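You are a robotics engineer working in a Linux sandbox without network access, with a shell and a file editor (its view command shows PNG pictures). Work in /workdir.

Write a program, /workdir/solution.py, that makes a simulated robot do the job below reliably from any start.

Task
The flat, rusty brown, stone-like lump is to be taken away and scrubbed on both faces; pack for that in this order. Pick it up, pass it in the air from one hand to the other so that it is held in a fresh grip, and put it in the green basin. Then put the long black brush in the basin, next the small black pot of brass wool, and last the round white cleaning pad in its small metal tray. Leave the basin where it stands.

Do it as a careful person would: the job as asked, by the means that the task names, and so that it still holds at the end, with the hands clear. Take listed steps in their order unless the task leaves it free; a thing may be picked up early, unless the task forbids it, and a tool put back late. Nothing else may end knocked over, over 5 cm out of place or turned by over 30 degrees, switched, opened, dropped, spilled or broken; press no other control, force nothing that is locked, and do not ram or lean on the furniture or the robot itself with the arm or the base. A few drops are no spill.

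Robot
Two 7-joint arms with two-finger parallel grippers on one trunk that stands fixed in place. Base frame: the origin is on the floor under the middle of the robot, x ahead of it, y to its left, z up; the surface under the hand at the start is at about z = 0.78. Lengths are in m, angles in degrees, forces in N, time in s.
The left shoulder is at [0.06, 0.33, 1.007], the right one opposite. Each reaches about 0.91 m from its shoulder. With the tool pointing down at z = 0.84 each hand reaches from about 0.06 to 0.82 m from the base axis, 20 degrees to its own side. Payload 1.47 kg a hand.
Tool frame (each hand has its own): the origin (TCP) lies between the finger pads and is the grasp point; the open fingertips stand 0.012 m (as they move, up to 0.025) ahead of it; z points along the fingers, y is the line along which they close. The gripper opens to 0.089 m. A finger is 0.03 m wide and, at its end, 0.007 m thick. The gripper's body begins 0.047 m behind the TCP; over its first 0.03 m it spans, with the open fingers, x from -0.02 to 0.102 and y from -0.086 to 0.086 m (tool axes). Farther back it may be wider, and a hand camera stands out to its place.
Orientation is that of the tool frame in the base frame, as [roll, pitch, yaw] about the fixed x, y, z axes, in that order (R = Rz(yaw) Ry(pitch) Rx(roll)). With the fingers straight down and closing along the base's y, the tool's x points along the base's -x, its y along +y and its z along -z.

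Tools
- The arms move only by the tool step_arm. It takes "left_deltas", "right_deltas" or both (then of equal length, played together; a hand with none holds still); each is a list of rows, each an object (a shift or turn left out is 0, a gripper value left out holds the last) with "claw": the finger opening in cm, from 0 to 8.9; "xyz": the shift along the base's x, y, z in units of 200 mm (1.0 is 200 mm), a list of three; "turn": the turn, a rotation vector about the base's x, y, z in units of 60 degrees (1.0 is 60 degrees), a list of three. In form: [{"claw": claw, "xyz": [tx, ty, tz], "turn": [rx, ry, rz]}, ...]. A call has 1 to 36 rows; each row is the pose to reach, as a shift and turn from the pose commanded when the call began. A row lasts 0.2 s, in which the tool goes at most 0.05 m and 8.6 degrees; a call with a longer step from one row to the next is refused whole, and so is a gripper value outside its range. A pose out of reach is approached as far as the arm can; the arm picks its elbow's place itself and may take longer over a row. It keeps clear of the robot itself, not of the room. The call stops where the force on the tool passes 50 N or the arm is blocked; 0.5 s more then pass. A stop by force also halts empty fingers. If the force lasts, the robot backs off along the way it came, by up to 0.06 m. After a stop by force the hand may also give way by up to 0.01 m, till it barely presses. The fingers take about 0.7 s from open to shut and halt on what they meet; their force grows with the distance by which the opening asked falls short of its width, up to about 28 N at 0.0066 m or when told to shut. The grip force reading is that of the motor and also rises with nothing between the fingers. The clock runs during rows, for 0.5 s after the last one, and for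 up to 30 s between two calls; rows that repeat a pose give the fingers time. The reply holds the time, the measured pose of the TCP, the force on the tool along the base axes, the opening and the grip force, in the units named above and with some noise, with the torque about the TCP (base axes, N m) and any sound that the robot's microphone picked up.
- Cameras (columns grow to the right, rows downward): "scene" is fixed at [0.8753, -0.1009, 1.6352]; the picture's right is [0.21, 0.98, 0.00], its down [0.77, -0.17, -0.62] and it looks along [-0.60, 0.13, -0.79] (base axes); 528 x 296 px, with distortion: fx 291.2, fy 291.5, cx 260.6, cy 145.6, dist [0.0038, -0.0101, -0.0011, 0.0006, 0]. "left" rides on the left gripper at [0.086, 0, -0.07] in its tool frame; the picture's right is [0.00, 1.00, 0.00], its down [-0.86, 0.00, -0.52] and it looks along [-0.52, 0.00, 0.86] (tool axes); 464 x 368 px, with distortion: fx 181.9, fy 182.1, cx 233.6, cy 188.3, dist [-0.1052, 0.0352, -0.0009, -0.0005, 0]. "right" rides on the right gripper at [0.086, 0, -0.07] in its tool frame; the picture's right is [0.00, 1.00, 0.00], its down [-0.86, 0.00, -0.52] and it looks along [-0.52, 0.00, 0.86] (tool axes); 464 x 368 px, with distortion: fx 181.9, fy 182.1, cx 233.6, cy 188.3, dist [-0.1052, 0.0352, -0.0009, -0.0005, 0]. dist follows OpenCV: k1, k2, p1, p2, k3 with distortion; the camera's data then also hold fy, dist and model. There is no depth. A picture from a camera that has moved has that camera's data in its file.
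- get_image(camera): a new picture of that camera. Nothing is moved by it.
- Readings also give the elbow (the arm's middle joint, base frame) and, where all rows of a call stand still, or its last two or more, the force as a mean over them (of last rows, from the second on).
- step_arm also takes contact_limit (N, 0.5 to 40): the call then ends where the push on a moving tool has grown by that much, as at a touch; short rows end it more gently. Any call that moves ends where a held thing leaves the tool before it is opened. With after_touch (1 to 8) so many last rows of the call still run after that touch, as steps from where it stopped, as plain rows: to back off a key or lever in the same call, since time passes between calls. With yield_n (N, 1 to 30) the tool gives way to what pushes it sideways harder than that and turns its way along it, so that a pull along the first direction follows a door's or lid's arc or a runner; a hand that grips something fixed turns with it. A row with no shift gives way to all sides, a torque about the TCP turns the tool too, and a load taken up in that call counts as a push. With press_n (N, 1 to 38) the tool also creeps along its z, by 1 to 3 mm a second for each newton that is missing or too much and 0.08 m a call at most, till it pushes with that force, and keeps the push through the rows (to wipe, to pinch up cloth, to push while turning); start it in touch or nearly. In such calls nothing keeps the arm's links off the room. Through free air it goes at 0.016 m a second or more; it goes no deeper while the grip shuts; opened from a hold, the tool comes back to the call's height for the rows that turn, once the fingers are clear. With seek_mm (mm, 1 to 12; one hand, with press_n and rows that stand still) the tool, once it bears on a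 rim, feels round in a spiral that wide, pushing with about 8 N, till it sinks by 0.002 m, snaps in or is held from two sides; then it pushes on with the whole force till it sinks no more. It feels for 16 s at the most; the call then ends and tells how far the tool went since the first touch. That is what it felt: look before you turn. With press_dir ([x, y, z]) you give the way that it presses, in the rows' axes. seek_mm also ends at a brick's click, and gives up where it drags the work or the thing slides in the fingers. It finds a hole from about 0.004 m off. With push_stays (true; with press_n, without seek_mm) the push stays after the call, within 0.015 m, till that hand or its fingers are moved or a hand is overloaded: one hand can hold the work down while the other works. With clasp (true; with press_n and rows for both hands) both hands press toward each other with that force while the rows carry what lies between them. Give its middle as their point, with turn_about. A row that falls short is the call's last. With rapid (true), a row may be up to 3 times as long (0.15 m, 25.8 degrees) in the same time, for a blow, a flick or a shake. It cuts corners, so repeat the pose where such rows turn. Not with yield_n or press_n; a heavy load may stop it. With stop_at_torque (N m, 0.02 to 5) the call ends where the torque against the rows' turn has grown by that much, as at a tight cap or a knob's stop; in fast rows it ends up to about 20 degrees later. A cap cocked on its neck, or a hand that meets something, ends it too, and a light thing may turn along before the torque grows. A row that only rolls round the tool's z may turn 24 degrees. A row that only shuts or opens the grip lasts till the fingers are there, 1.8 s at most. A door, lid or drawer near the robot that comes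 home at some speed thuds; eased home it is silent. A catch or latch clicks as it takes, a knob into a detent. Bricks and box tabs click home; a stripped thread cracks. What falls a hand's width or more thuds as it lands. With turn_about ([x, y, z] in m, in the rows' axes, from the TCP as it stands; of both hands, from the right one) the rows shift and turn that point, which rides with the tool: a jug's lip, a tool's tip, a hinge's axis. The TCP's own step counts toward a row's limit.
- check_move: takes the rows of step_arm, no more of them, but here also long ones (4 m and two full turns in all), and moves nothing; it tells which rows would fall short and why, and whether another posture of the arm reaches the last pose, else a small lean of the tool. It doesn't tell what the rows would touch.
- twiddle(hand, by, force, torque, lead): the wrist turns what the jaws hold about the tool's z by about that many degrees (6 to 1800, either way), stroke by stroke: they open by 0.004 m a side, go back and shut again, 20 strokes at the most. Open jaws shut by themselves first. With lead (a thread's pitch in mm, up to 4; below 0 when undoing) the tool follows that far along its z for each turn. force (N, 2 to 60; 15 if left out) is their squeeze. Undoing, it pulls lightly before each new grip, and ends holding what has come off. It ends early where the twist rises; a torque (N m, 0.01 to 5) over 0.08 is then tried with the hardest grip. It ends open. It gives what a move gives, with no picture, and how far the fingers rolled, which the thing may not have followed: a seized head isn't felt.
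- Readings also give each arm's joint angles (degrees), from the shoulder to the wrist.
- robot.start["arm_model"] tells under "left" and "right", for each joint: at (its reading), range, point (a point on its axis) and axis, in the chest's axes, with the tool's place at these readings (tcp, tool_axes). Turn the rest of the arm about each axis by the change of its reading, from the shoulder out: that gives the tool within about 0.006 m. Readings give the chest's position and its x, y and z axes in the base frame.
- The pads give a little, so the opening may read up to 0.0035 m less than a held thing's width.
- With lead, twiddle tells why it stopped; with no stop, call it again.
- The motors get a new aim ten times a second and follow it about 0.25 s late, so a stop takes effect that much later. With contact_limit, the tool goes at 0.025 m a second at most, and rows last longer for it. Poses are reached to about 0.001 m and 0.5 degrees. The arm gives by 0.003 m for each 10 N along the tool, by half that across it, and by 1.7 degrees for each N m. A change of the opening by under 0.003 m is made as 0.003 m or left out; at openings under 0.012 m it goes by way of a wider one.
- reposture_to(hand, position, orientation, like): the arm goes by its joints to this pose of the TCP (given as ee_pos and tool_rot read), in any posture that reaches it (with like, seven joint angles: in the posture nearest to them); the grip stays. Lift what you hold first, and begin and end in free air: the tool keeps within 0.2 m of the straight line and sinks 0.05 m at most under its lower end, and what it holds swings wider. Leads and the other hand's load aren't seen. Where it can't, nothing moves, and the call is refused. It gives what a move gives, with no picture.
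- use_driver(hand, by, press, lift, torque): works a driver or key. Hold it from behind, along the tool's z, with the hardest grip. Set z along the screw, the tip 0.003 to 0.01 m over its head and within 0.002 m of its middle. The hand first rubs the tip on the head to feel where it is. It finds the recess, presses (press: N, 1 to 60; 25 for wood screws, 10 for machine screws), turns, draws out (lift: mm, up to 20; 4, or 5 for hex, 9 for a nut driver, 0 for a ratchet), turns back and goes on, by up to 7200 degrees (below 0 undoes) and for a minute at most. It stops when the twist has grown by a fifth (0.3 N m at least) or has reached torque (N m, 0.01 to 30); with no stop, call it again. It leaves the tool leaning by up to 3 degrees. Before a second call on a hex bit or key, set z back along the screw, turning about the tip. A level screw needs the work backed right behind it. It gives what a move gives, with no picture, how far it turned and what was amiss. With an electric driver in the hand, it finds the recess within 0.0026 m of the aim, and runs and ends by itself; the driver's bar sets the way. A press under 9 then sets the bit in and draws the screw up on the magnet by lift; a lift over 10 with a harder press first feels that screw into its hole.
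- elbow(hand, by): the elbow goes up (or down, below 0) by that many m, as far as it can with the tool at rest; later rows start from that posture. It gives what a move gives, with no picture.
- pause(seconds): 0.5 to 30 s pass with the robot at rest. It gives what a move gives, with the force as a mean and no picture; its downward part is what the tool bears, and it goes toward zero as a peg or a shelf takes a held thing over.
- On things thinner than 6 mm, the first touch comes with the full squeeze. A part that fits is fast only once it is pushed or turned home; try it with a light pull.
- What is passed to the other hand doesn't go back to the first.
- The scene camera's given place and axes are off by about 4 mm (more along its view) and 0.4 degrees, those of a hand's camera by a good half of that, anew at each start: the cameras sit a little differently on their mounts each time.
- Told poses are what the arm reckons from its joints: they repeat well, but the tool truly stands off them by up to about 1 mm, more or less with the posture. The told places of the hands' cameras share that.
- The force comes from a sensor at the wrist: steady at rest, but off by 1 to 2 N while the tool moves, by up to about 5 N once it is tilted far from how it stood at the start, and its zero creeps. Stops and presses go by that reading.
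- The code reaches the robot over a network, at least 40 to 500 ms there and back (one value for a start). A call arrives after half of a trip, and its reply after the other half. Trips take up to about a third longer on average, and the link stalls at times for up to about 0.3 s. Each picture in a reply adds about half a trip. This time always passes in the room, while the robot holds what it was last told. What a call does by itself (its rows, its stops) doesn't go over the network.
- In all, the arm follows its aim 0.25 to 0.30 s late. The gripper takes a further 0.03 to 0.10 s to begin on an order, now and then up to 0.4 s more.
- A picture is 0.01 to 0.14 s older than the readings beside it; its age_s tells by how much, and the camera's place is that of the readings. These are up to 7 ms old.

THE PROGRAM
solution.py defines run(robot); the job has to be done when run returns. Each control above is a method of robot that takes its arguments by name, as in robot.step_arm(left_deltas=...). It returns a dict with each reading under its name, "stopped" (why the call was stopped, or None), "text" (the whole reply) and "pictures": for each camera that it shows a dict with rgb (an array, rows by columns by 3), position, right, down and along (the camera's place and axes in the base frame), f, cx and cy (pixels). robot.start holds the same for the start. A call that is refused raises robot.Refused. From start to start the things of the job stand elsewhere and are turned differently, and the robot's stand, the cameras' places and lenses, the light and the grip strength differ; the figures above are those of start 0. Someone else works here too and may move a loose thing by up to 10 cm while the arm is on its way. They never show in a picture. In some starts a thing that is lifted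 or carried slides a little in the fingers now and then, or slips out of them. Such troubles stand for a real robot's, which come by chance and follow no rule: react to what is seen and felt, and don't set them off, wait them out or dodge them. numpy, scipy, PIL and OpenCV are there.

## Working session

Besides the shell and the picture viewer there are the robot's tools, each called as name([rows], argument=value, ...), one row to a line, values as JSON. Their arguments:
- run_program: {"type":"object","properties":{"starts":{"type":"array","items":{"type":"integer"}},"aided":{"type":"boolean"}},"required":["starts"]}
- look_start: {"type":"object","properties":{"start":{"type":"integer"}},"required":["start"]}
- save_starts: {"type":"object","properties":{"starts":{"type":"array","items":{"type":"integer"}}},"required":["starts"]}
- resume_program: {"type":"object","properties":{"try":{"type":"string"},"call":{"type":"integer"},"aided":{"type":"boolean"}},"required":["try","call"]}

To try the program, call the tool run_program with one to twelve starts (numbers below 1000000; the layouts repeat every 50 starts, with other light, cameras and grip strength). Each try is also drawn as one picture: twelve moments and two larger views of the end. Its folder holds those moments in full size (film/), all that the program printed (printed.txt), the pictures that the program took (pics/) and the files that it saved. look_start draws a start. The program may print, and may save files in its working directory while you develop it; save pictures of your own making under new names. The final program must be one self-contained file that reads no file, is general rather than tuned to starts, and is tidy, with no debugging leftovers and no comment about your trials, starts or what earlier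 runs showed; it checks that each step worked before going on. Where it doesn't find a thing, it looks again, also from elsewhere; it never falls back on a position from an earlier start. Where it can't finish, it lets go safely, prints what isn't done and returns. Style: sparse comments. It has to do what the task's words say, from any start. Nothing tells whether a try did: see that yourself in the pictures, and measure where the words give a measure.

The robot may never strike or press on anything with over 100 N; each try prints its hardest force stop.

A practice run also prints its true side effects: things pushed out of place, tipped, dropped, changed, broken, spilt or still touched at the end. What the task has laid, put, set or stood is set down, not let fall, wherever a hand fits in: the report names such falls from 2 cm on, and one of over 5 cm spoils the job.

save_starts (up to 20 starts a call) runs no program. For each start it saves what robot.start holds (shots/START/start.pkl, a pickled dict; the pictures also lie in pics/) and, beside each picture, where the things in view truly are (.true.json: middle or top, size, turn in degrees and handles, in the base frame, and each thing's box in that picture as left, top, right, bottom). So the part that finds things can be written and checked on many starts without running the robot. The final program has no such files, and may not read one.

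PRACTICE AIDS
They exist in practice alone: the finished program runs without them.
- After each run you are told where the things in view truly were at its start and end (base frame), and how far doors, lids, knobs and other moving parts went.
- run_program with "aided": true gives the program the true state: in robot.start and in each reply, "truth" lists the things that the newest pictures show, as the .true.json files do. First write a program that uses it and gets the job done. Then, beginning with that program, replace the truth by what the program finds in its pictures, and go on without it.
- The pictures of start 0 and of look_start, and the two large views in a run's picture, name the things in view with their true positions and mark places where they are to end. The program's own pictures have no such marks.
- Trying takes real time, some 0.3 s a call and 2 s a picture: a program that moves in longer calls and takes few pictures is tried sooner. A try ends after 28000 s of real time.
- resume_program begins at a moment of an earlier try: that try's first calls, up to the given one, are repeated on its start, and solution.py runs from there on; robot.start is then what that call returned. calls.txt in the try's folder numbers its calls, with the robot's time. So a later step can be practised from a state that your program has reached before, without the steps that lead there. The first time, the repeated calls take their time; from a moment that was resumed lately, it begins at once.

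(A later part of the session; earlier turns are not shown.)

```bash
cd /workdir/dev; cat p4_job.py
```

```text
# ---------------------------------------------------------------- the job

@dataclass
class Grip:
    hand: Hand
    find: Find
    hold: Hold
    lean: float
    pose: np.ndarray
    out: np.ndarray
    aside: np.ndarray = None

    @property
    def entry(self):
        """Where the last stretch of the way down begins."""
        return shifted(self.pose, self.out + ENTRY)

    @property
    def hover(self):
        return self.hand.within_reach(raised(backed(shifted(self.pose, self.out), 0.1), SAFE_HEIGHT))

    def likeness(self, other):
        """1 where the fingertips come down on the same spots, 2 where hand and lean are the same as well."""
        turn = abs(wrap(2 * (self.hold.yaw - other.hold.yaw))) / 2
        same_spots = np.linalg.norm(self.hold.xy - other.hold.xy) < 0.01 and turn < 25
        return same_spots * (1 + (self.hand is other.hand and abs(self.lean - other.lean) < 10))


@dataclass
class Place:
    xy: np.ndarray
    pose: np.ndarray
    room: float


class Job:
    VIEWPOINTS = [0.66, 0.06], [0.42, -0.2], [0.8, 0.15], [0.5, 0.1], [0.65, -0.22], [0.35, 0.3]
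    LEANS = 0, -8, 8, -15, 15, -20, -25, *range(20, 61, 5)

    def __init__(self, robot):
        self.robot, self.reading = robot, robot.start
        self.left, self.right = Hand(self, "left"), Hand(self, "right")
        self.scene_tint, self.scene_offset = View(robot.start["pictures"]["scene"]).tint, np.zeros(3)
        self.basin = self.basin_in_scene = None
        self.contents = np.zeros(self.floor([0, 0]).xy.shape[:2], bool)
        self.passed = False
        self.missed = []
        self.to_do = [Lump(), Brush(), Pot(), Pad()]

    def work(self):
        self.right.unfold()
        self.left.unfold()
        self.locate_basin()
        while self.to_do:
            self.pack(self.to_do[0])
            self.to_do.pop(0)
        self.left.park()
        self.right.park()

    def pack(self, thing):
        self.missed, last_seen, before = [], None, self.contents
        for _ in range(8):
            hand = last_seen is not None and self.pick(thing, self.sightings_near(thing, last_seen))
            if not hand and thing.fell_at is not None and self.passed:
                self.study_basin(self.use(self.left))
                if self.basin_gained(thing, before):
                    return
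            hand = hand or self.pick(thing, self.sightings(thing))
            if not hand:
                raise Failure(f"the {thing.name} could not be " + ("picked up" if self.missed else "found in reach"))
            try:
                last_seen = self.deliver(hand)
                if level_at(last_seen, self.basin) == FLOOR:
                    if self.basin_gained(thing, before):
                        return
                    thing.fell_at = last_seen
            except Dropped as slip:
                print(f"{slip}; fetching it again")
                last_seen = thing.fell_at = slip.where
                for hand in (self.right, self.left):
                    hand.rise()
                    hand.open_to(OPEN)
        raise Failure(f"the {thing.name} would not stay in the hand")

    def deliver(self, hand):
        """Takes the load as far as this grip allows, and returns where it was left."""
        load = hand.load
        if not load.thing.bears(load.lean):
            return self.slide_clear(hand)
        if load.aside is not None:
            hand.move(shifted(hand.pose, load.aside + 0.0015 * UP), touch=load.thing.touch)
        hand.rise()
        if isinstance(load.thing, Lump) and hand is self.right:
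            return self.put_in_basin(self.left) if self.pass_over(load.thing) else self.put_back(hand)
        if abs(load.lean) > 30 or abs(load.lean) > 15 and self.plan_in_basin(hand).room < 0.003:
            return self.bring_nearer(hand)
        return self.put_in_basin(hand)

    def give_up(self):
        """Sets down what is still held and takes the hands away."""
        for hand in (self.left, self.right):
            try:
                if hand.load:
                    self.put_back(hand)
                else:
                    hand.open_to(hand.width + RELEASE)
                hand.park()
            except (Failure, self.robot.Refused) as failure:
                print(f"While clearing up, {failure}.")

    def use(self, hand):
        (self.right if hand is self.left else self.left).park()
        return hand

    # -- looking

    def floor(self, basin):
        return Grid(basin, 0.13, 0.002)

    def scene(self):
        picture = self.robot.get_image(camera="scene")["pictures"]["scene"]
        return View(picture, self.scene_offset, self.scene_tint, basin=self.basin)

    def survey(self, xy, hand=None):
        """A view from high up, with the camera looking down on this place."""
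        hand = self.use(hand or (self.left if xy[1] > -0.05 else self.right))
        yaw = hand.facing(np.asarray(xy))
        pose = make_pose([*xy, TABLE + 0.34], yaw, 22 * heading(yaw))
        hand.travel(shifted(pose, -axes_of(pose) @ CAMERA))
        if not hand.load:
            hand.open_to(OPEN)
        return hand.beyond_load(hand.look_down())

    def locate_basin(self):
        for xy in (None, [0.4, 0.12], [0.45, -0.15]):
            find = find_basin(self.survey(xy) if xy else self.scene(), np.array([0.45, 0.0]), 0.35)
            if find.score > 0.3:
                self.basin = self.basin_in_scene = find.xy
                self.study_basin(self.use(self.left))
                if not xy and np.linalg.norm(self.basin - find.xy) < 0.045:
                    self.scene_offset[:2] = self.basin - find.xy
                    self.basin_in_scene = self.basin
                return
        raise Failure("the green basin is not in sight")

    def follow_basin(self):
        """Whether the scene camera shows that the basin has been moved; if so, its new place is taken."""
        find = find_basin(self.scene(), self.basin, 0.2)
        moved = find.score > 0.3 and np.linalg.norm(find.xy - [self.basin, self.basin_in_scene], axis=1).min() > 0.015
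        if moved:
            self.basin = self.basin_in_scene = find.xy
        return moved

    def study_basin(self, hand, yaw=None):
        """Looks into the basin from above, for its place and for what lies in it."""
        yaw = hand.facing(self.basin) if yaw is None else yaw
        lean = hand.load.lean * heading(yaw) if hand.load else (0, 0)
        height = max(TABLE + 0.24, hand.safe_height())
        for _ in range(3):
            hand.travel(make_pose([*(self.basin - 0.02 * heading(yaw)), height], yaw, lean))
            view, former = hand.look_down(), self.basin
            if hand.load:
                hand.load.thing.review(hand.load, view, hand.pose)
            view = hand.beyond_load(view)
            find = find_basin(view, former, 0.13)
            if find.score > 0.3:
                self.basin = find.xy
            else:
                self.follow_basin()
            if np.linalg.norm(self.basin - former) < 0.03:
                floor = self.floor(self.basin)
                taken, seen = clutter(view, floor)
                self.contents = np.where(seen, taken, self.contents) & (floor.radii(0.13) < 0.115)
                return
        raise Failure("the green basin could not be made out")

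    def basin_gained(self, thing, before):
        """Whether enough of the basin's floor has come to be covered for the thing to lie there."""
        added = self.contents & ~ndimage.binary_dilation(before, iterations=2)
        return added.sum() * self.floor(self.basin).cell ** 2 > 0.3 * thing.area

    def sightings_near(self, thing, xy):
        """Likely places round this one, seen from above it and then from beyond the basin's rim."""
        for viewpoint in (xy, self.basin + 0.29 * heading(bearing(xy - self.basin))):
            view = self.survey(viewpoint)
            for least, half in ((thing.sure, 0.2), (0.3, 0.12)):
                yield from ((find, view) for find in thing.search(view, xy, half, least))

    def sightings(self, thing):
        """Places where the thing may be, likeliest first, from one viewpoint after the other."""
        viewpoints = (None, *self.VIEWPOINTS) if thing.plain_from_afar else (*self.VIEWPOINTS, None)
        for least in (thing.sure, 0.3):
            for xy in viewpoints:
                view = self.survey(xy) if xy else self.scene()
                yield from ((find, view) for find in thing.search(view, np.array([0.58, -0.05]), 0.45, least))

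    def recognise(self, thing, view, near, half, least):
        finds = thing.search(view, near, half, least)
        return max(finds, key=lambda find: find.score - 2 * np.linalg.norm(find.xy - near), default=None)

    # -- picking

    def hands_for(self, thing):
        if not isinstance(thing, Lump):
            return [(self.left, 0.0), (self.right, 0.25)]
        return [(self.left, 0.0), (self.right, 4.0)] if self.passed else [(self.right, 0.0)]

    def grip_at(self, thing, hand, find, hold, lean):
        """The grip with the fingertips low beside the thing, leaning about the line along which they close."""
        facing = hand.facing(find.xy)
        pose = make_pose([0, 0, 0], facing + wrap(hold.yaw - facing), lean * heading(hold.yaw))
        tip = tip_reach(thing.width)
        anchor = placed(np.array([-0.015 * np.clip(lean / 45, -1, 1), 0, tip]), pose)
        lowest = placed(box([-0.015, 0.015], [0], [tip]), pose)[:, 2].min()
        height = level_at(find.xy, self.basin) + thing.tip_height(find)
        pose = shifted(pose, [*(hold.xy - anchor[:2]), height - lowest])
        return Grip(hand, find, hold, lean, pose, hand.way_out(pose, thing.opening))

    def plan_grip(self, thing, find, view, present=None):
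        """The grip that is within reach, keeps clear of the basin and leaves the fingers most room."""
        level = level_at(find.xy, self.basin)
        grid = Grid(find.xy, 0.16, 0.002)
        body, roughly = thing.body(find, level), thing.body(find, level, 0.004)
        taken, seen = clutter(view.without([roughly]), grid)
        ground, wired = Ground(grid, taken & seen), Ground(grid, wires(view, grid, roughly))
        shape, tips = gripper_points(thing.opening), np.vstack([tip_points(thing.opening), tip_points(thing.width)])
        options = []
        for hand, hand_cost in self.hands_for(thing):
            for hold in thing.holds(find):
                twist = abs(wrap(hold.yaw - hand.facing(find.xy)))
                cost = hand_cost + hold.cost + twist / 900 + 2 * ramp(twist, 95, 165)
                if present:
                    cost += 0.15 * ramp(abs(wrap(hold.yaw - present.hold.yaw)), 0, 20)
                    cost += 0.5 * (hand is not present.hand)
                for lean in self.LEANS:
                    lean_cost = 0.4 * (lean != 0) + abs(lean) / 30 + 1.5 * (not thing.bears(lean))
                    options.append((cost + lean_cost, hand, hold, lean))
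        best, least = None, 4.0 if level == FLOOR and self.passed else 12.0
        for cost, *choice in sorted(options, key=lambda option: option[0]):
            if cost >= least:
                break
            grip = self.grip_at(thing, choice[0], find, *choice[1:])
            if not grip.hand.reaches(grip.pose):
                continue
            points = placed(shape, grip.pose)
            cost += 1.5 * ramp(ground.clearance(points), 0.008, -0.012)
            way_in = points + np.multiply.outer(np.linspace(0, 1, 4), grip.out + ENTRY)[:, None]
            cost += 12 * ramp(basin_gap(way_in, self.basin, level == FLOOR).min(), 0.005, -0.015)
            cost += 20 * np.linalg.norm(grip.out) + 200 * abs(grip.out @ axes_of(grip.pose)[:, 1])
            cost += 3 * ramp(np.linalg.norm(points[:, :2] - grip.hand.shoulder[:2], axis=1).min(), 0.11, 0.07)
            cost += 2 * ramp(wired.clearance(placed(tips, grip.pose)), 0.002, 0) if present else 0
            cost += sum((0, 0.7, 0.9)[grip.likeness(miss)] for miss in self.missed)
            if cost < least:
                best, least = grip, cost
        if best and level == TABLE and wired.clearance(body) < 0.005:
            best.aside = self.plan_escape(best, thing, ground, wired)
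        return best

    def plan_escape(self, grip, thing, ground, wired):
        """The shift that draws a thing out from under a wire before it is lifted."""
        body, tips = thing.body(grip.find, TABLE), placed(tip_points(thing.width), grip.pose)

        def wish(shift):
            on_the_way = wired.clearance(tips + np.outer(np.linspace(0.1, 1, 10), shift)[:, None]).min()
            return 3 * ramp(wired.clearance(body + shift), 0.012, -0.002) + ramp(on_the_way, 0.002, -0.002)

        return self.plan_slide(grip.hand, grip.pose, body, thing.width, ground, (0.01, 0.02, 0.03), wish)

    def plan_slide(self, hand, pose, body, width, ground, lengths, wish):
        """The shift along the bench that best fits the wish and keeps the hand and its load clear of the rest."""
        shape = np.vstack([body, placed(gripper_points(min(OPEN, width + RELEASE)), pose)])

        def cost(shift):
            points = shape + np.multiply.outer([0.5, 1.0], shift)[:, None]
            return (4 * ramp(ground.clearance(points).min(), 0.01, -0.03) + wish(shift) + 8 * np.linalg.norm(shift)
                    + 10 * ramp(basin_gap(points, self.basin, False).min(), 0.01, -0.02)
                    + 10 * (not hand.reaches(shifted(pose, shift))))

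        return min(at_height(np.vstack([circle(length) for length in lengths]), 0), key=cost)

    def pick(self, thing, sightings):
        """Tries one sighting after the other; returns the hand that has the thing."""
        for find, view in sightings:
            grip = self.look_closely(thing, self.plan_grip(thing, find, view))
            while grip:
                if self.close_on(thing, grip):
                    return grip.hand
                self.missed.append(grip)
                if len(self.missed) > 15:
                    raise Failure(f"the {thing.name} could not be picked up")
                grip = self.look_closely(thing, grip)
                if not grip:
                    return self.pick(thing, chain(self.sightings_near(thing, self.missed[-1].find.xy), sightings))
        return None

    def look_closely(self, thing, grip):
        """Hovers over a grip, and plans it anew until the picture from there bears it out."""
        for _ in range(4):
            if not grip:
                break
            hand, former = self.use(grip.hand), grip.find
            hand.travel(grip.hover)
            view = hand.look_down()
            find = self.recognise(thing, view, former.xy, 0.14, thing.sure)
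            grip = find and self.plan_grip(thing, find, view, grip)
            if grip and grip.hand is hand and np.linalg.norm(find.xy - former.xy) < 0.03:
                break
        return grip

    def close_on(self, thing, grip):
        hand = self.use(grip.hand)
        hand.rise()
        hand.open_to(thing.opening)
        hand.go(grip.hover)
        if not hand.move(grip.entry, touch=5):
            return False
        find = self.recognise(thing, hand.look_down(), grip.find.xy, 0.04, 0.3)
        hold = find and min((h for h in thing.holds(find) if h.cost == grip.hold.cost), key=grip.hold.distance,
                            default=None)
        if not hold or grip.hold.distance(hold) > 0.009:
            return False
        pose = self.grip_at(thing, hand, find, hold, grip.lean).pose
        pose[5] = grip.pose[5] + wrap(pose[5] - grip.pose[5])
        hand.go(shifted(pose, 0.75 * (grip.out + ENTRY)))
        hand.move(pose, touch=4)
        if hand.pose[2] < pose[2] + 0.003:
            down = hand.pose
            if hold.nudge is not None:
                hand.move(shifted(down, [*hold.nudge, 0]))
            if thing.fits(hand.squeeze()):
                level = level_at(find.xy, self.basin)
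                body = in_tool(thing.body(find, level), down)
                hand.load = Load(thing, hand.width, body, find, level, down, grip.aside)
                return True
        hand.open_to(thing.opening)
        return False

    # -- passing the lump

    def taking_pose(self, lump, centre, axes, giver):
        """The pose with a finger on either face of the lump, from the side away from the giver's camera."""
        normal = axes[:, 2] * np.sign(-axes[:, 2] @ axes_of(giver)[:, 2])
        across = axes_of(giver)[:, 0]
        along = across - (across @ normal) * normal
        along /= np.linalg.norm(along)
        point = centre + (0.008 - tip_reach(lump.height)) * along
        return pose_of(point, np.column_stack([np.cross(normal, along), normal, along]))

    def lift_over_rim(self, goal):
        """How far the lump has to go up for the hand that takes it to come in clear of the basin's rim."""
        points = np.vstack([placed(gripper_points(0.046), backed(goal, way)) for way in np.linspace(0, 0.14, 8)])
        over = np.linalg.norm(points[:, :2] - self.basin, axis=1) < RIM_RADIUS + 0.01
        room = points[over, 2].min(initial=np.inf) - RIM_TOP
        return UP * (0.025 - room if room < 0.008 else 0)

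    def pass_over(self, lump):
        """The right hand offers the lump by its edges, and the left takes it by its faces."""
        giver, taker = self.right, self.left
        load = giver.load
        centre, axes = lump.frame(load.find, load.level)
        centre, axes = in_tool(centre, load.pose), axes_of(load.pose).T @ axes
        meeting = np.maximum(self.basin + [-0.02, -0.32], [0.3, -0.28])
        giver.travel(make_pose([*meeting, TABLE + 0.17], PASSING, (load.lean - 15) * heading(PASSING)))
        frame = self.take_over(lump, (placed(centre, giver.pose), axes_of(giver.pose) @ axes))
        if not frame:
            taker.park()
            return False
        body = in_tool(lump.corners(*frame), taker.pose)
        spare = self.laying_pose(body, meeting + 0.03 * heading(PASSING), TABLE)
        taker.load = Load(lump, taker.width, body, load.find, TABLE, spare, by_faces=True)
        giver.open_to(OPEN)
        giver.go(backed(giver.pose, 0.06))
        taker.check_load()
        self.passed = True
        giver.park()
        return True

    def take_over(self, lump, frame):
        """Closes the left hand on the lump. Returns how the lump sits, or None if it hangs too crookedly."""
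        giver, taker = self.right, self.left
        goal = self.taking_pose(lump, *frame, giver.pose)
        taker.open_to(0.046)
        taker.travel(make_pose(backed(goal, 0.16)[:3] + 0.04 * UP, goal[5]))
        taker.go(backed(goal, 0.16))
        for _ in range(4):
            taker.go(backed(goal, 0.075))
            giver.check_load()
            views = [giver.look(), taker.look(finger_hulls(giver.pose, giver.width, 0.001))]
            *frame, agreement = lump.fit_held(views, *frame, axes_of(giver.pose))
            goal = self.taking_pose(lump, *frame, giver.pose)
            toward_fingertips = axes_of(goal)[:, 2] @ axes_of(giver.pose)[:, 2]
            if agreement < 0.7 or toward_fingertips > 0.2 or axes_of(goal)[2, 2] > 0.3:
                break
            lift = self.lift_over_rim(goal)
            if lift.any():
                giver.go(shifted(giver.pose, lift))
                frame[0], goal = frame[0] + lift, shifted(goal, lift)
                continue
            taker.go(backed(goal, 0.07))
            giver.check_load()
            if taker.move(goal, touch=3) and 0.02 < taker.squeeze() < 0.029:
                return frame
            taker.open_to(0.046)
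        giver.check_load()
        taker.go(backed(taker.pose, 0.06))
        return None

    def laying_pose(self, body, xy, level):
        """The pose that rests the low edge of the lump, held by its faces, so that it comes to lie at xy."""
        pose = make_pose([0, 0, 0], PASSING + 90, 48 * heading(PASSING))
        points = placed(body, pose)
        foot = points[points[:, 2].argmin()]
        middle, way = points.mean(axis=0) - foot, heading(PASSING)
        aside = middle[:2] - (middle[:2] @ way) * way
        return shifted(pose, at_height(xy + 0.85 * np.hypot(middle[:2] @ way, middle[2]) * way - aside, level) - foot)

    # -- putting down

    def plan_place(self, hand, ground, places, wish, margin):
        """The place and pose that best fit the wish and leave the load and the hand this margin all round."""
        load, level = hand.load, level_at(places.mean(axis=0), self.basin)
        shape = np.vstack([load.body, gripper_points(min(OPEN, load.width + RELEASE))])
        facing = hand.facing(places.mean(axis=0))
        best, least = None, np.inf
        for yaw in facing + np.arange(-150, 151, 10):
            turn = yaw - load.pose[5]
            pose = make_pose([0, 0, 0], yaw, spin(turn) @ load.pose[3:5])
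            body, tips = placed(load.body, pose), placed(finger_points(load.width), pose)
            shift = at_height(places - body[:, :2].mean(axis=0), level - min(body[:, 2].min(), tips[:, 2].min()))
            points = placed(shape, pose) + shift[:, None]
            gap = basin_gap(points, self.basin, level == FLOOR).min(axis=-1)
            room = np.minimum(ground.clearance(points), gap)
            cost = 12 * ramp(room, margin, -0.03) + 12 * ramp(gap, 0, -0.03) + wish(load.find.angle + turn)
            cost += 2 * ramp(abs(yaw - facing), 100, 165)
            wrist = shift - WRIST * axes_of(pose)[:, 2] - hand.shoulder
            cost += 3 * ramp(np.linalg.norm(wrist[:, :2], axis=1), 0.22, 0.1)
            for k in np.argsort(cost):
                if cost[k] >= least:
                    break
                if hand.reaches(shifted(pose, shift[k])):
                    best, least = Place(places[k], shifted(pose, shift[k]), room[k]), cost[k]
        if not best:
            raise Failure(f"there is no place for the {load.thing.name} within reach")
        return best

    def plan_in_basin(self, hand):
        thing = hand.load.thing
        if hand.load.by_faces:
            return Place(self.basin + thing.spot, self.laying_pose(hand.load.body, self.basin + thing.spot, FLOOR), 1)
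        places = Grid([0, 0], 0.076, 0.004).xy.reshape(-1, 2)
        places = places[np.linalg.norm(places, axis=1) < 0.077]

        def wish(angle):
            askew = 0 if thing.spot_angle is None else abs(wrap(2 * (angle - thing.spot_angle))) / 2
            return np.linalg.norm(places - thing.spot, axis=1) / 0.04 + askew / 30

        return self.plan_place(hand, Ground(self.floor(self.basin), self.contents), self.basin + places, wish, 0.009)

    def set_down(self, hand, pose, leeway):
        """Lowers the load till it touches and lets go, unless it touches higher up than the leeway allows."""
        touch = 5 if hand.load.by_faces else hand.load.thing.touch
        way = hand.load.way_down(pose)
        hand.travel(raised(way[0], hand.safe_height()))
        way = [shifted(way[0], 0.045 * UP), *way[:-1], shifted(pose, -0.012 * UP)]
        touched = not all(hand.move(stage, touch if stage is way[-1] else 5) for stage in way)
        if touched and hand.pose[2] < pose[2] + leeway:
            hand.let_go()
        hand.rise()
        return hand.load is None

    def put_in_basin(self, hand):
        """Carries the load low and straight to its place; looks into the basin again if it finds no rest there."""
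        for leeway in (0.018, 0.025, 0.04, 0.04):
            place = self.plan_in_basin(hand)
            hand.travel(raised(place.pose, hand.safe_height()))
            if not self.follow_basin() and self.set_down(hand, place.pose, leeway):
                self.study_basin(hand)
                return place.xy
            if not hand.load.by_faces:
                self.study_basin(hand, place.pose[5])
        raise Failure(f"the {hand.load.thing.name} could not be set down in the basin")

    def put_back(self, hand):
        load = hand.load
        if not self.set_down(hand, shifted(load.pose, hand.way_out(load.pose, OPEN)), 0.12):
            raise Failure(f"the {load.thing.name} could not be put back")
        return load.find.xy

    def bring_nearer(self, hand):
        """Lays a thing that only a steeply leaning hand could reach on a free part of the bench."""
        for k, middle in enumerate(([0.42, -0.22], [0.42, -0.22], [0.62, -0.05])):
            grid = Grid(middle, 0.32, 0.002)
            taken, seen = clutter(self.survey(middle, hand) if k else self.scene(), grid)
            places = Grid(middle, 0.14, 0.01).xy.reshape(-1, 2)
            place = self.plan_place(hand, Ground(grid, taken | ~seen), places,
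                                    lambda _: 5 * np.linalg.norm(places - middle, axis=1), 0.02)
            if place.room > 0.003 and self.set_down(hand, place.pose, 0.012):
                return place.xy
        raise Failure(f"there is no free place to take the {hand.load.thing.name} in a better grip")

    def slide_clear(self, hand):
        """Draws the lump, which a steeply leaning hand can't carry, along the bench away from the basin."""
        load, start = hand.load, hand.pose
        grid = Grid(load.find.xy, 0.25, 0.002)
        taken, seen = clutter(self.scene().without([placed(load.body * 1.2, start), *arm_hulls(start)]), grid)
        shift = self.plan_slide(hand, start, placed(load.body, start), load.width, Ground(grid, taken & seen),
                                (0.05, 0.075, 0.1),
                                lambda by: 3 * ramp(np.linalg.norm(load.find.xy + by[:2] - self.basin), 0.27, 0.18))
        hand.move(shifted(start, shift), touch=20)
        where = load.find.xy + hand.pose[:2] - start[:2]
        hand.let_go()
        hand.rise()
        return where


def run(robot):
    job = Job(robot)
    try:
        job.work()
        print("All four things are in the basin.")
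    except (Failure, robot.Refused) as failure:
        print(f"Stopped: {failure}. Left undone: {', '.join(thing.name for thing in job.to_do) or 'nothing'}.")
        job.give_up()
```

```bash
cd /workdir/dev; cat seg.sh; ./seg.sh 039_start424 55 100 170
```

```text
#!/bin/bash
# seg.sh RUN FROMCALL TOCALL
awk -v a=$2 -v b=$3 '{ if (match($0,/^  \[[0-9]+ /)) c=substr($0,4,RLENGTH-4)+0; if (c>=a && c<=b) print }' /workdir/runs/$1/log.txt | sed -E 's/ q \[[^]]*\]//; s/\.0([],])/\1/g; s/ err \[[^]]*\] [0-9.]+//' | cut -c1-${4:-190}
  [55 121s] l [0.32, -0.109, 0.962] [-0, -76, 0]  w 0.046 F [0, -0.8, 1.4] IN [1, 0, 86] tilt 15 yaw 41 
  [56 126s] l [0.32, -0.177, 0.946] [-0, -76, 0] T w 0.046 F [0.2, -0.7, 1.5] IN [1, 1, 16] tilt 15 yaw 40 
  squeeze left 0.0237 22.9 [-0.2, -2.6, 2.1]
  [60 131s] r [0.32, -0.207, 1.009] [0, 15, -90]  w 0.0888 F [0.2, 0.1, -1.1] IN [2, 0, 69] tilt 14 yaw 131 
  [61 135s] r [0.32, -0.47, 1.1] [0, 0, -28]  w 0.0888 F [0.1, 0.2, -0.6]  
PUT_IN_BASIN rusty lump
  [62 136s] l [0.319, -0.177, 0.965] [0, -76, 1]  w 0.0237 F [-0.4, -0.7, -7.4] IN [-0, 1, 15] tilt 14 yaw 40 
  SLID call 63 t 136-138 left rusty lump [-0, 1, 15] -> [35, -75, 219] tilt 14 -> 180 z 0.792 w 0.0 stopped in row 8 (left hand): the held thing left the tool; the comman
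the rusty lump slipped from the left hand; fetching it again
PICK rusty lump
  [65 144s] l [0.297, 0.011, 1.023] [13, -18, -53]  w 0.0888 F [0.1, 0.1, 0.3]  
  pic 13 left survey call 66
  find rusty lump pic 13 score 0.94 [0.364, -0.19] ang -16 roll 180 ERR [0.4, -4.9] yaw -0.7 tilt 180
  grip ('left', [0.367, -0.192, 0.795], [0, -0, -65], False)
  [67 148s] l [0.367, -0.192, 0.935] [0, -0, -65]  w 0.0888 F [0.4, 0, 0.3]  
  pic 14 left look_closely call 68
  find rusty lump pic 14 score 0.96 [0.365, -0.189] ang 346 roll 180 ERR [0.6, -4] yaw 1.2 tilt 180
  grip ('left', [0.367, -0.191, 0.795], [0, -0, -63], False)
CLOSE_ON rusty lump
  [69 150s] l [0.367, -0.191, 0.935] [0, -0, -63]  w 0.0888 F [0.3, -0.6, -0.2]  
  [70 155s] l [0.367, -0.191, 0.835] [0, -0, -63] T w 0.0888 F [0.4, -0.3, 0.3] IN [-7, 1, 43] tilt 180 yaw 48 
  pic 15 left close_on call 71
  find rusty lump pic 15 score 0.96 [0.365, -0.189] ang -15 roll 180 ERR [0.8, -3.7] yaw 0.1 tilt 180
  [72 158s] l [0.368, -0.191, 0.825] [0, -0, -64]  w 0.0888 F [-0.1, -0.4, 0.3] IN [-6, 1, 33] tilt 180 yaw 49 
  [73 161s] l [0.368, -0.191, 0.795] [0, -0, -64] T w 0.0888 F [-0.1, -0.5, 0.2] IN [-6, 0, 4] tilt 180 yaw 49 
  [74 163s] l [0.371, -0.189, 0.796] [-0, -0, -64]  w 0.0888 F [0.3, -0.5, 0.2] IN [-7, 4, 3] tilt 180 yaw 49 
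  squeeze left 0.0813 22.7 [-1.7, -2.4, 1.1]
the rusty lump slipped from the left hand; fetching it again
  [78 169s] l [0.371, -0.19, 0.935] [-0, -0, -64]  w 0.0 F [0.2, 0.1, 0.6]  
PICK rusty lump
  [80 175s] l [0.32, 0.47, 1.1] [0, 0, 28]  w 0.0888 F [0.1, -0.2, 0.1]  
  [81 179s] r [0.322, -0.212, 1.023] [20, 9, 24]  w 0.0888 F [-0.4, 1.4, -0.5]  
  pic 16 right survey call 82
  find rusty lump pic 16 score 0.94 [0.369, -0.182] ang 345 roll 180 ERR [0.8, -1.8] yaw 0.8 tilt 180
  grip ('left', [0.372, -0.184, 0.795], [0, -0, -64], False)
  [83 184s] r [0.32, -0.47, 1.1] [0, 0, -28]  w 0.0888 F [0.2, 0.1, -0.2]  
  [84 188s] l [0.372, -0.184, 0.935] [0, -0, -64]  w 0.0888 F [-0.1, -0.2, 0.1]  
  pic 17 left look_closely call 85
  find rusty lump pic 17 score 0.96 [0.368, -0.184] ang 344 roll 180 ERR [0.2, -3.8] yaw -0.2 tilt 180
  grip ('left', [0.371, -0.186, 0.795], [0, -0, -66], False)
CLOSE_ON rusty lump
  [86 190s] l [0.371, -0.186, 0.935] [0, -0, -66]  w 0.0888 F [0.1, -0.3, 0.4]  
  [87 196s] l [0.371, -0.186, 0.835] [0, -0, -66] T w 0.0888 F [0.4, -0.6, 0.2] IN [-7, 0, 44] tilt 180 yaw 50 
  pic 18 left close_on call 88
  find rusty lump pic 18 score 0.96 [0.369, -0.184] ang 345 roll 180 ERR [0.7, -4.1] yaw 0.6 tilt 180
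  [89 198s] l [0.371, -0.186, 0.825] [0, -0, -65]  w 0.0888 F [0.4, 0.2, 0.3] IN [-7, 1, 34] tilt 180 yaw 49 
  [90 202s] l [0.371, -0.186, 0.795] [0, -0, -65] T w 0.0888 F [-0.4, -0.3, 0.4] IN [-6, 1, 3] tilt 180 yaw 49 
  [91 203s] l [0.375, -0.184, 0.795] [0, 0, -65]  w 0.0888 F [-1.5, -0.7, 0.4] IN [-7, 4, 3] tilt 180 yaw 49 
  squeeze left 0.0813 23.0 [-4.3, -2.1, 3.5]
  [94 208s] l [0.374, -0.186, 0.965] [-0, -0, -65]  w 0.0813 F [0.5, 0.1, -8.5] IN [-8, 0, 8] tilt 174 yaw 48 
PUT_IN_BASIN rusty lump
  place [0.343, 0.081, 0.799] [-0, 0, 54] rel [0, -0.048] room 0.011
  [95 215s] l [0.343, 0.081, 0.965] [-0, 0, 54]  w 0.0813 F [0.5, 0.3, -8.5] IN [-8, 1, 8] tilt 174 yaw 48 
  pic 19 scene follow_basin call 96
  follow False
  [97 217s] l [0.343, 0.081, 0.965] [-0, 0, 54]  w 0.0813 F [0.3, 0.1, -8.5] IN [-8, 1, 9] tilt 174 yaw 48 
  [98 224s] l [0.343, 0.081, 0.844] [-0, 0, 54] T w 0.0813 F [0.2, 0.1, -8.8] IN [-8, 0, 8] tilt 174 yaw 48 
  [99 228s] l [0.343, 0.081, 0.787] [-0, 0, 54] T w 0.0813 F [0.1, -0.3, -8.8] IN [-7, 1, 8] tilt 179 yaw 48 stopped in row 18 (left hand): the force on the tool changed 
```

```bash
cd /workdir/dev; cat p1_core.py
```

```text
"""Pack the lump (passed from hand to hand), the brush, the wool pot and the pad into the basin."""
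from contextlib import suppress
from copy import copy
from dataclasses import dataclass
from itertools import chain

import cv2
import numpy as np
from scipy import ndimage, optimize
from scipy.spatial.transform import Rotation

TABLE, BENCH_EDGE = 0.78, 0.17
FLOOR = TABLE + 0.004
WALL = FLOOR + np.array([0, 0.012, 0.026, 0.097]), np.array([0.107, 0.115, 0.123, 0.143])
OUTSIDE = TABLE + np.array([0, 0.03, 0.07, 0.085]), np.array([0.115, 0.128, 0.14, 0.158])
RIM_RADIUS, RIM_TOP = 0.158, TABLE + 0.107
SAFE_HEIGHT = TABLE + 0.155
OPEN, RELEASE = 0.089, 0.008
PASSING = -90.0
CAMERA, WRIST = np.array([0.086, 0.0, -0.07]), 0.269
UP = np.array([0.0, 0.0, 1.0])
ENTRY = 0.04 * UP


# ---------------------------------------------------------------- geometry

def heading(degrees):
    a = np.radians(degrees)
    return np.array([np.cos(a), np.sin(a)])


def bearing(vector):
    return np.degrees(np.arctan2(vector[1], vector[0]))


def wrap(degrees):
    return (degrees + 180) % 360 - 180


def spin(degrees):
    c, s = heading(degrees)
    return np.array([[c, -s], [s, c]])


def about(axis, degrees):
    x, y, z = axis
    cross = np.array([[0, -z, y], [z, 0, -x], [-y, x, 0]])
    c, s = heading(degrees)
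    return np.eye(3) + s * cross + (1 - c) * cross @ cross


def at_height(xy, z):
    xy = np.asarray(xy, float)
    return np.concatenate([xy, np.full(xy.shape[:-1] + (1,), z)], axis=-1)


def make_pose(point, yaw=0.0, lean=(0.0, 0.0)):
    """A pose is x, y, z, the way that the fingers lean from straight down (degrees along x and y), and a yaw."""
    return np.array([*point, *lean, yaw], float)


def axes_of(pose):
    c, s = heading(pose[5])
    upright = np.array([[c, s, 0], [s, -c, 0], [0, 0, -1]])
    tilt = np.hypot(pose[3], pose[4])
    return about([pose[4] / tilt, -pose[3] / tilt, 0], tilt) @ upright if tilt > 1e-9 else upright


def pose_of(point, axes, near_yaw=0.0):
    lean = heading(bearing(axes[:, 2])) * np.degrees(np.arccos(np.clip(-axes[2, 2], -1, 1)))
    untilted = axes_of(make_pose(point, 0, lean)) @ np.diag([1, -1, -1])
    yaw = bearing(untilted.T @ axes[:, 0])
    return make_pose(point, near_yaw + wrap(yaw - near_yaw), lean)


def shifted(pose, by):
    return np.r_[pose[:3] + by, pose[3:]]


def raised(pose, z):
    return np.r_[pose[:2], z, pose[3:]]


def backed(pose, distance):
    return shifted(pose, -distance * axes_of(pose)[:, 2])


def tip_reach(opening):
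    """How far the fingertips stand ahead of the TCP; the fingers swing on links."""
    swing = 0.795 * opening / OPEN - 0.155
    return 0.012 + 0.0547 * (np.sqrt(1 - swing ** 2) - 0.768)


def box(xs, ys, zs):
    return np.stack(np.meshgrid(xs, ys, zs, indexing="ij"), -1).reshape(-1, 3)


def circle(radius, count=24):
    return radius * heading(np.arange(count) * 360 / count).T


def prism(outline, bottom, top):
    return np.vstack([at_height(outline, bottom), at_height(outline, top)])


def both_sides(points):
    return np.vstack([points, points * [1, -1, 1]])


def tip_points(opening):
    half, tip = opening / 2, tip_reach(opening)
    pads = box(np.linspace(-0.015, 0.015, 7), half + np.array([0, 0.004, 0.008]), [tip])
    return both_sides(np.vstack([pads, box([-0.005, 0, 0.005], [half + 0.0135], [tip - 0.008])]))


def finger_points(opening):
    half, tip = opening / 2, tip_reach(opening)
    shanks = box(np.linspace(-0.015, 0.015, 4), half + np.array([0.006, 0.014]), [tip - 0.012, tip - 0.035])
    return np.vstack([tip_points(opening), both_sides(shanks)])


def body_points(opening):
    half, tip = opening / 2, tip_reach(opening)
    return np.vstack([
        both_sides(np.vstack([box([-0.01, 0.01], [half + 0.03], [tip - 0.058]),
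                              box([-0.01, 0.01], [0.056 + 0.7 * half], [-0.04 - 0.6 * half])])),
        box([-0.022, 0.022], np.linspace(-0.054, 0.054, 5), [-0.047]),
        box([-0.03, 0.03], np.linspace(-0.054, 0.054, 5), [-0.09]),
        box([-0.037, 0.037], np.linspace(-0.048, 0.048, 5), [-0.14]),
        box([-0.042, -0.058], [-0.02, 0, 0.02], [-0.08, -0.095, -0.11, -0.124]),
        box([0.072, 0.087, 0.104], [-0.016, 0.016], [-0.066, -0.085, -0.1]),
        *[at_height(circle(radius, 12), -back) for back, radius in ((0.17, 0.044), (0.21, 0.046), (0.25, 0.05))]])


def gripper_points(opening):
    return np.vstack([finger_points(opening), body_points(opening)])


def placed(points, pose):
    return points @ axes_of(pose).T + pose[:3]


def in_tool(points, pose):
    return (points - pose[:3]) @ axes_of(pose)


def rim_of(basin):
    return at_height(basin + circle(RIM_RADIUS), RIM_TOP)


def level_at(xy, basin):
    return FLOOR if basin is not None and np.linalg.norm(xy - basin) < WALL[1][2] else TABLE


def basin_gap(points, basin, inside):
    """How far each point keeps from the basin, for a hand that is inside or outside of it."""
    r, z = np.linalg.norm(points[..., :2] - basin, axis=-1), points[..., 2]
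    return np.maximum(0.9 * (np.interp(z, *WALL) - r if inside else r - np.interp(z, *OUTSIDE)), z - RIM_TOP)


def way_out(shape, pose, basin):
    """The shift that takes a shape out from under the basin's rim, which overhangs the bench."""
    if level_at(pose[:2], basin) == FLOOR:
        return np.zeros(3)
    points, outward = placed(shape, pose), bearing(pose[:2] - basin)
    along, across = ((points[points[:, 2] < RIM_TOP, :2] - basin) @ spin(outward)).T
    overlap = np.sqrt(np.maximum((RIM_RADIUS + 0.005) ** 2 - across ** 2, 0)) - along
    return np.r_[overlap.max(initial=0) * heading(outward), 0]


# ---------------------------------------------------------------- pictures

class View:
    """A picture with its camera. Colours are kept as log brightness, redness and blueness against the bench's."""

    def __init__(self, picture, offset=(0, 0, 0), tint=None, hidden=(), basin=None):
        self.position = np.asarray(picture["position"]) + offset
        self.axes = np.array([picture["right"], picture["down"], picture["along"]], float)
        self.focal = np.array([picture["f"], picture.get("fy", picture["f"])])
        self.centre = np.array([picture["cx"], picture["cy"]])
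        self.lens = np.asarray(picture.get("dist", np.zeros(5)), float)
        self.rgb = np.asarray(picture["rgb"], np.float32)
        self.clear = np.ones(self.rgb.shape[:2], np.float32)
        for part in hidden:
            self.clear[self.cover(part)] = 0
        self.tint = self.bench_tint() if tint is None else tint
        self.basin, self.in_basin = basin, np.zeros(self.clear.shape, bool)
        if basin is not None:
            self.in_basin = self.cover(np.vstack([rim_of(basin), at_height(basin + circle(WALL[1][0]), TABLE)]))

    def without(self, bodies):
        """This view, with what these convex bodies cover left out."""
        view = copy(self)
        for body in bodies:
            view.clear = view.clear * ~self.cover(body)
        return view

    def toward(self, xy):
        """This view, with what the basin hides left out unless the place is in it."""
        return self.without([rim_of(self.basin)] if self.basin is not None and self.level(xy) == TABLE else [])

    def level(self, xy):
        return level_at(xy, self.basin)

    def project(self, points):
        local = (np.asarray(points) - self.position) @ self.axes.T
        depth = np.maximum(local[..., 2], 1e-3)
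        x, y = local[..., 0] / depth, local[..., 1] / depth
        k1, k2, p1, p2, k3 = self.lens
        r2 = np.minimum(x * x + y * y, 4)
        gain = 1 + r2 * (k1 + r2 * (k2 + r2 * k3))
        bent = np.stack([x * gain + 2 * p1 * x * y + p2 * (r2 + 2 * x * x),
                         y * gain + p1 * (r2 + 2 * y * y) + 2 * p2 * x * y], -1)
        return np.clip(bent * self.focal + self.centre, -3000, 3000)

    def sample(self, image, points):
        pixels = self.project(points).astype(np.float32)
        shape = pixels.shape[:-1]
        pixels = pixels.reshape(shape[0], -1, 2)
        values = cv2.remap(image, pixels, None, cv2.INTER_LINEAR)
        return values.reshape(shape + image.shape[2:])

    def tones(self, rgb):
        red, green, blue = np.moveaxis(np.log(rgb + 12), -1, 0)
        return green, red - green - self.tint[0], blue - green - self.tint[1]

    def smooth_tones(self):
        return self.tones(cv2.GaussianBlur(self.rgb, (0, 0), 0.8))

    def colours(self, points):
        """Brightness, redness, blueness, and whether the point is in sight."""
        return *self.tones(self.sample(self.rgb, points)), self.sample(self.clear, points) > 0.99

    def visible_colours(self, points):
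        *tones, seen = self.colours(points)
        return [np.ma.array(tone, mask=~seen) for tone in tones]

    def cover(self, points):
        """The pixels that a convex body covers."""
        hull = cv2.convexHull(self.project(points).round().astype(np.int32))
        return cv2.fillConvexPoly(np.zeros(self.rgb.shape[:2], np.uint8), hull, 1) > 0

    def bench_tint(self):
        self.tint = np.zeros(2)
        bright, red, blue, seen = self.colours(at_height(Grid([0.55, 0.0], 0.4, 0.005).xy, TABLE))
        pairs = np.stack([red, blue], -1)[seen & (bright > 4.3) & (bright < 5.45)]
        tint = np.array([0.0, -0.16])
        for radius in (0.2, 0.12, 0.08, 0.05, 0.05):
            close = pairs[np.linalg.norm(pairs - tint, axis=1) < radius]
            if len(close) > 50:
                tint = np.median(close, axis=0)
        return tint


class Grid:
    """A square of cells on a level plane; rows run along x, columns along y."""

    def __init__(self, centre, half, cell):
        self.cell = cell
        steps = np.arange(-round(half / cell), round(half / cell) + 1) * cell
        self.xy = np.asarray(centre)[:2] + np.stack(np.meshgrid(steps, steps, indexing="ij"), -1)

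    def radii(self, reach):
        return np.linalg.norm(Grid([0, 0], reach, self.cell).xy, axis=-1)

    def mean(self, image, outer, inner=-1.0):
        """Mean of the image over a disc or ring round each cell."""
        r = self.radii(outer + self.cell)
        kernel = np.clip(np.minimum(outer - r, r - inner) / self.cell + 0.5, 0, 1).astype(np.float32)
        return cv2.filter2D(image.astype(np.float32), -1, kernel / kernel.sum())

    def read(self, image, xy):
        index = np.moveaxis((np.asarray(xy) - self.xy[0, 0]) / self.cell, -1, 0)
        return ndimage.map_coordinates(image, index, order=1, mode="nearest")

    def peaks(self, score, apart, least, most=5):
        score, found = score.copy(), []
        while len(found) < most and score.max() > least:
            index = np.unravel_index(score.argmax(), score.shape)
            found.append((float(score[index]), index))
            score[np.linalg.norm(self.xy - self.xy[index], axis=-1) < apart] = least
        return found


def ramp(value, zero, one):
    return np.clip((value - zero) / (one - zero), 0, 1)


def finger_hulls(pose, opening, margin):
    half, tip, side = opening / 2, tip_reach(opening), 0.015 + margin
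    finger = box([-side, side], [half - margin, half + 0.008 + margin], [tip + margin])
    finger = np.vstack([finger, box([-side, side], [half - margin, half + 0.014 + margin], [tip - 0.04])])
    return [placed(part, pose) for part in (finger, finger * [1, -1, 1])]


def arm_hulls(pose):
    """Bodies that enclose the gripper and the wrist."""
    return [placed(gripper_points(OPEN) * 1.1, pose), placed(prism(circle(0.08), -0.4, -0.2), pose)]


def own_hand(pose, opening):
    """The parts of the gripper that cover its own camera's picture."""
    half, tip = opening / 2, tip_reach(opening)
    link = np.vstack([box([-0.019, 0.019], [half + 0.002, half + 0.022], [tip - 0.032]),
                      box([-0.019, 0.019], [0.0, 0.06 + 0.7 * half], [-0.05, -0.07])])
    palm = box([-0.03, 0.03], np.linspace(-0.06, 0.06, 5), [-0.044, -0.08])
    return finger_hulls(pose, opening, 0.002) + [placed(part, pose) for part in (link, link * [1, -1, 1], palm)]


class Mount:
    """Learns where a hand's camera truly sits, in the tool frame, from the edges of the empty fingers."""

    OFFSETS = box(*[np.linspace(-0.0064, 0.0064, 17)] * 3)
    BLUR_BIAS = np.array([0.00085, 0.0, -0.0006])

    def __init__(self):
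        self.fit = -200 * np.sum(self.OFFSETS ** 2, axis=1)

    def learn(self, view, pose, opening):
        inner, tip, side = opening / 2 + 0.0008, tip_reach(opening), 0.015
        along, across = tip - np.linspace(0.004, 0.032, 10), np.linspace(-0.011, 0.011, 10)
        edges = [(box(across, [inner], [tip]), [0, -1, 0]), (box([-side], [inner], along), [0, -1, 0]),
                 (box([side], inner + np.linspace(0.001, 0.004, 5), [tip]), [0, 0, 1])]
        points = both_sides(np.vstack([edge for edge, _ in edges])) - self.OFFSETS[:, None]
        outward = both_sides(np.vstack([np.tile(way, (len(edge), 1)) for edge, way in edges])) * 0.0008
        grey = cv2.GaussianBlur(view.rgb.mean(axis=2), (0, 0), 0.7)
        far_in, near_in, near_out, far_out = (view.sample(grey, placed(points + k * outward, pose))
                                              for k in (-4, -1, 1, 4))
        self.fit += np.mean((near_out - near_in) / (np.abs(far_out - far_in) + 30), axis=1)

    def offset(self):
        weights = np.exp((self.fit - self.fit.max()) / (0.03 * np.ptp(self.fit)))
        return weights @ self.OFFSETS / weights.sum() - self.BLUR_BIAS
```

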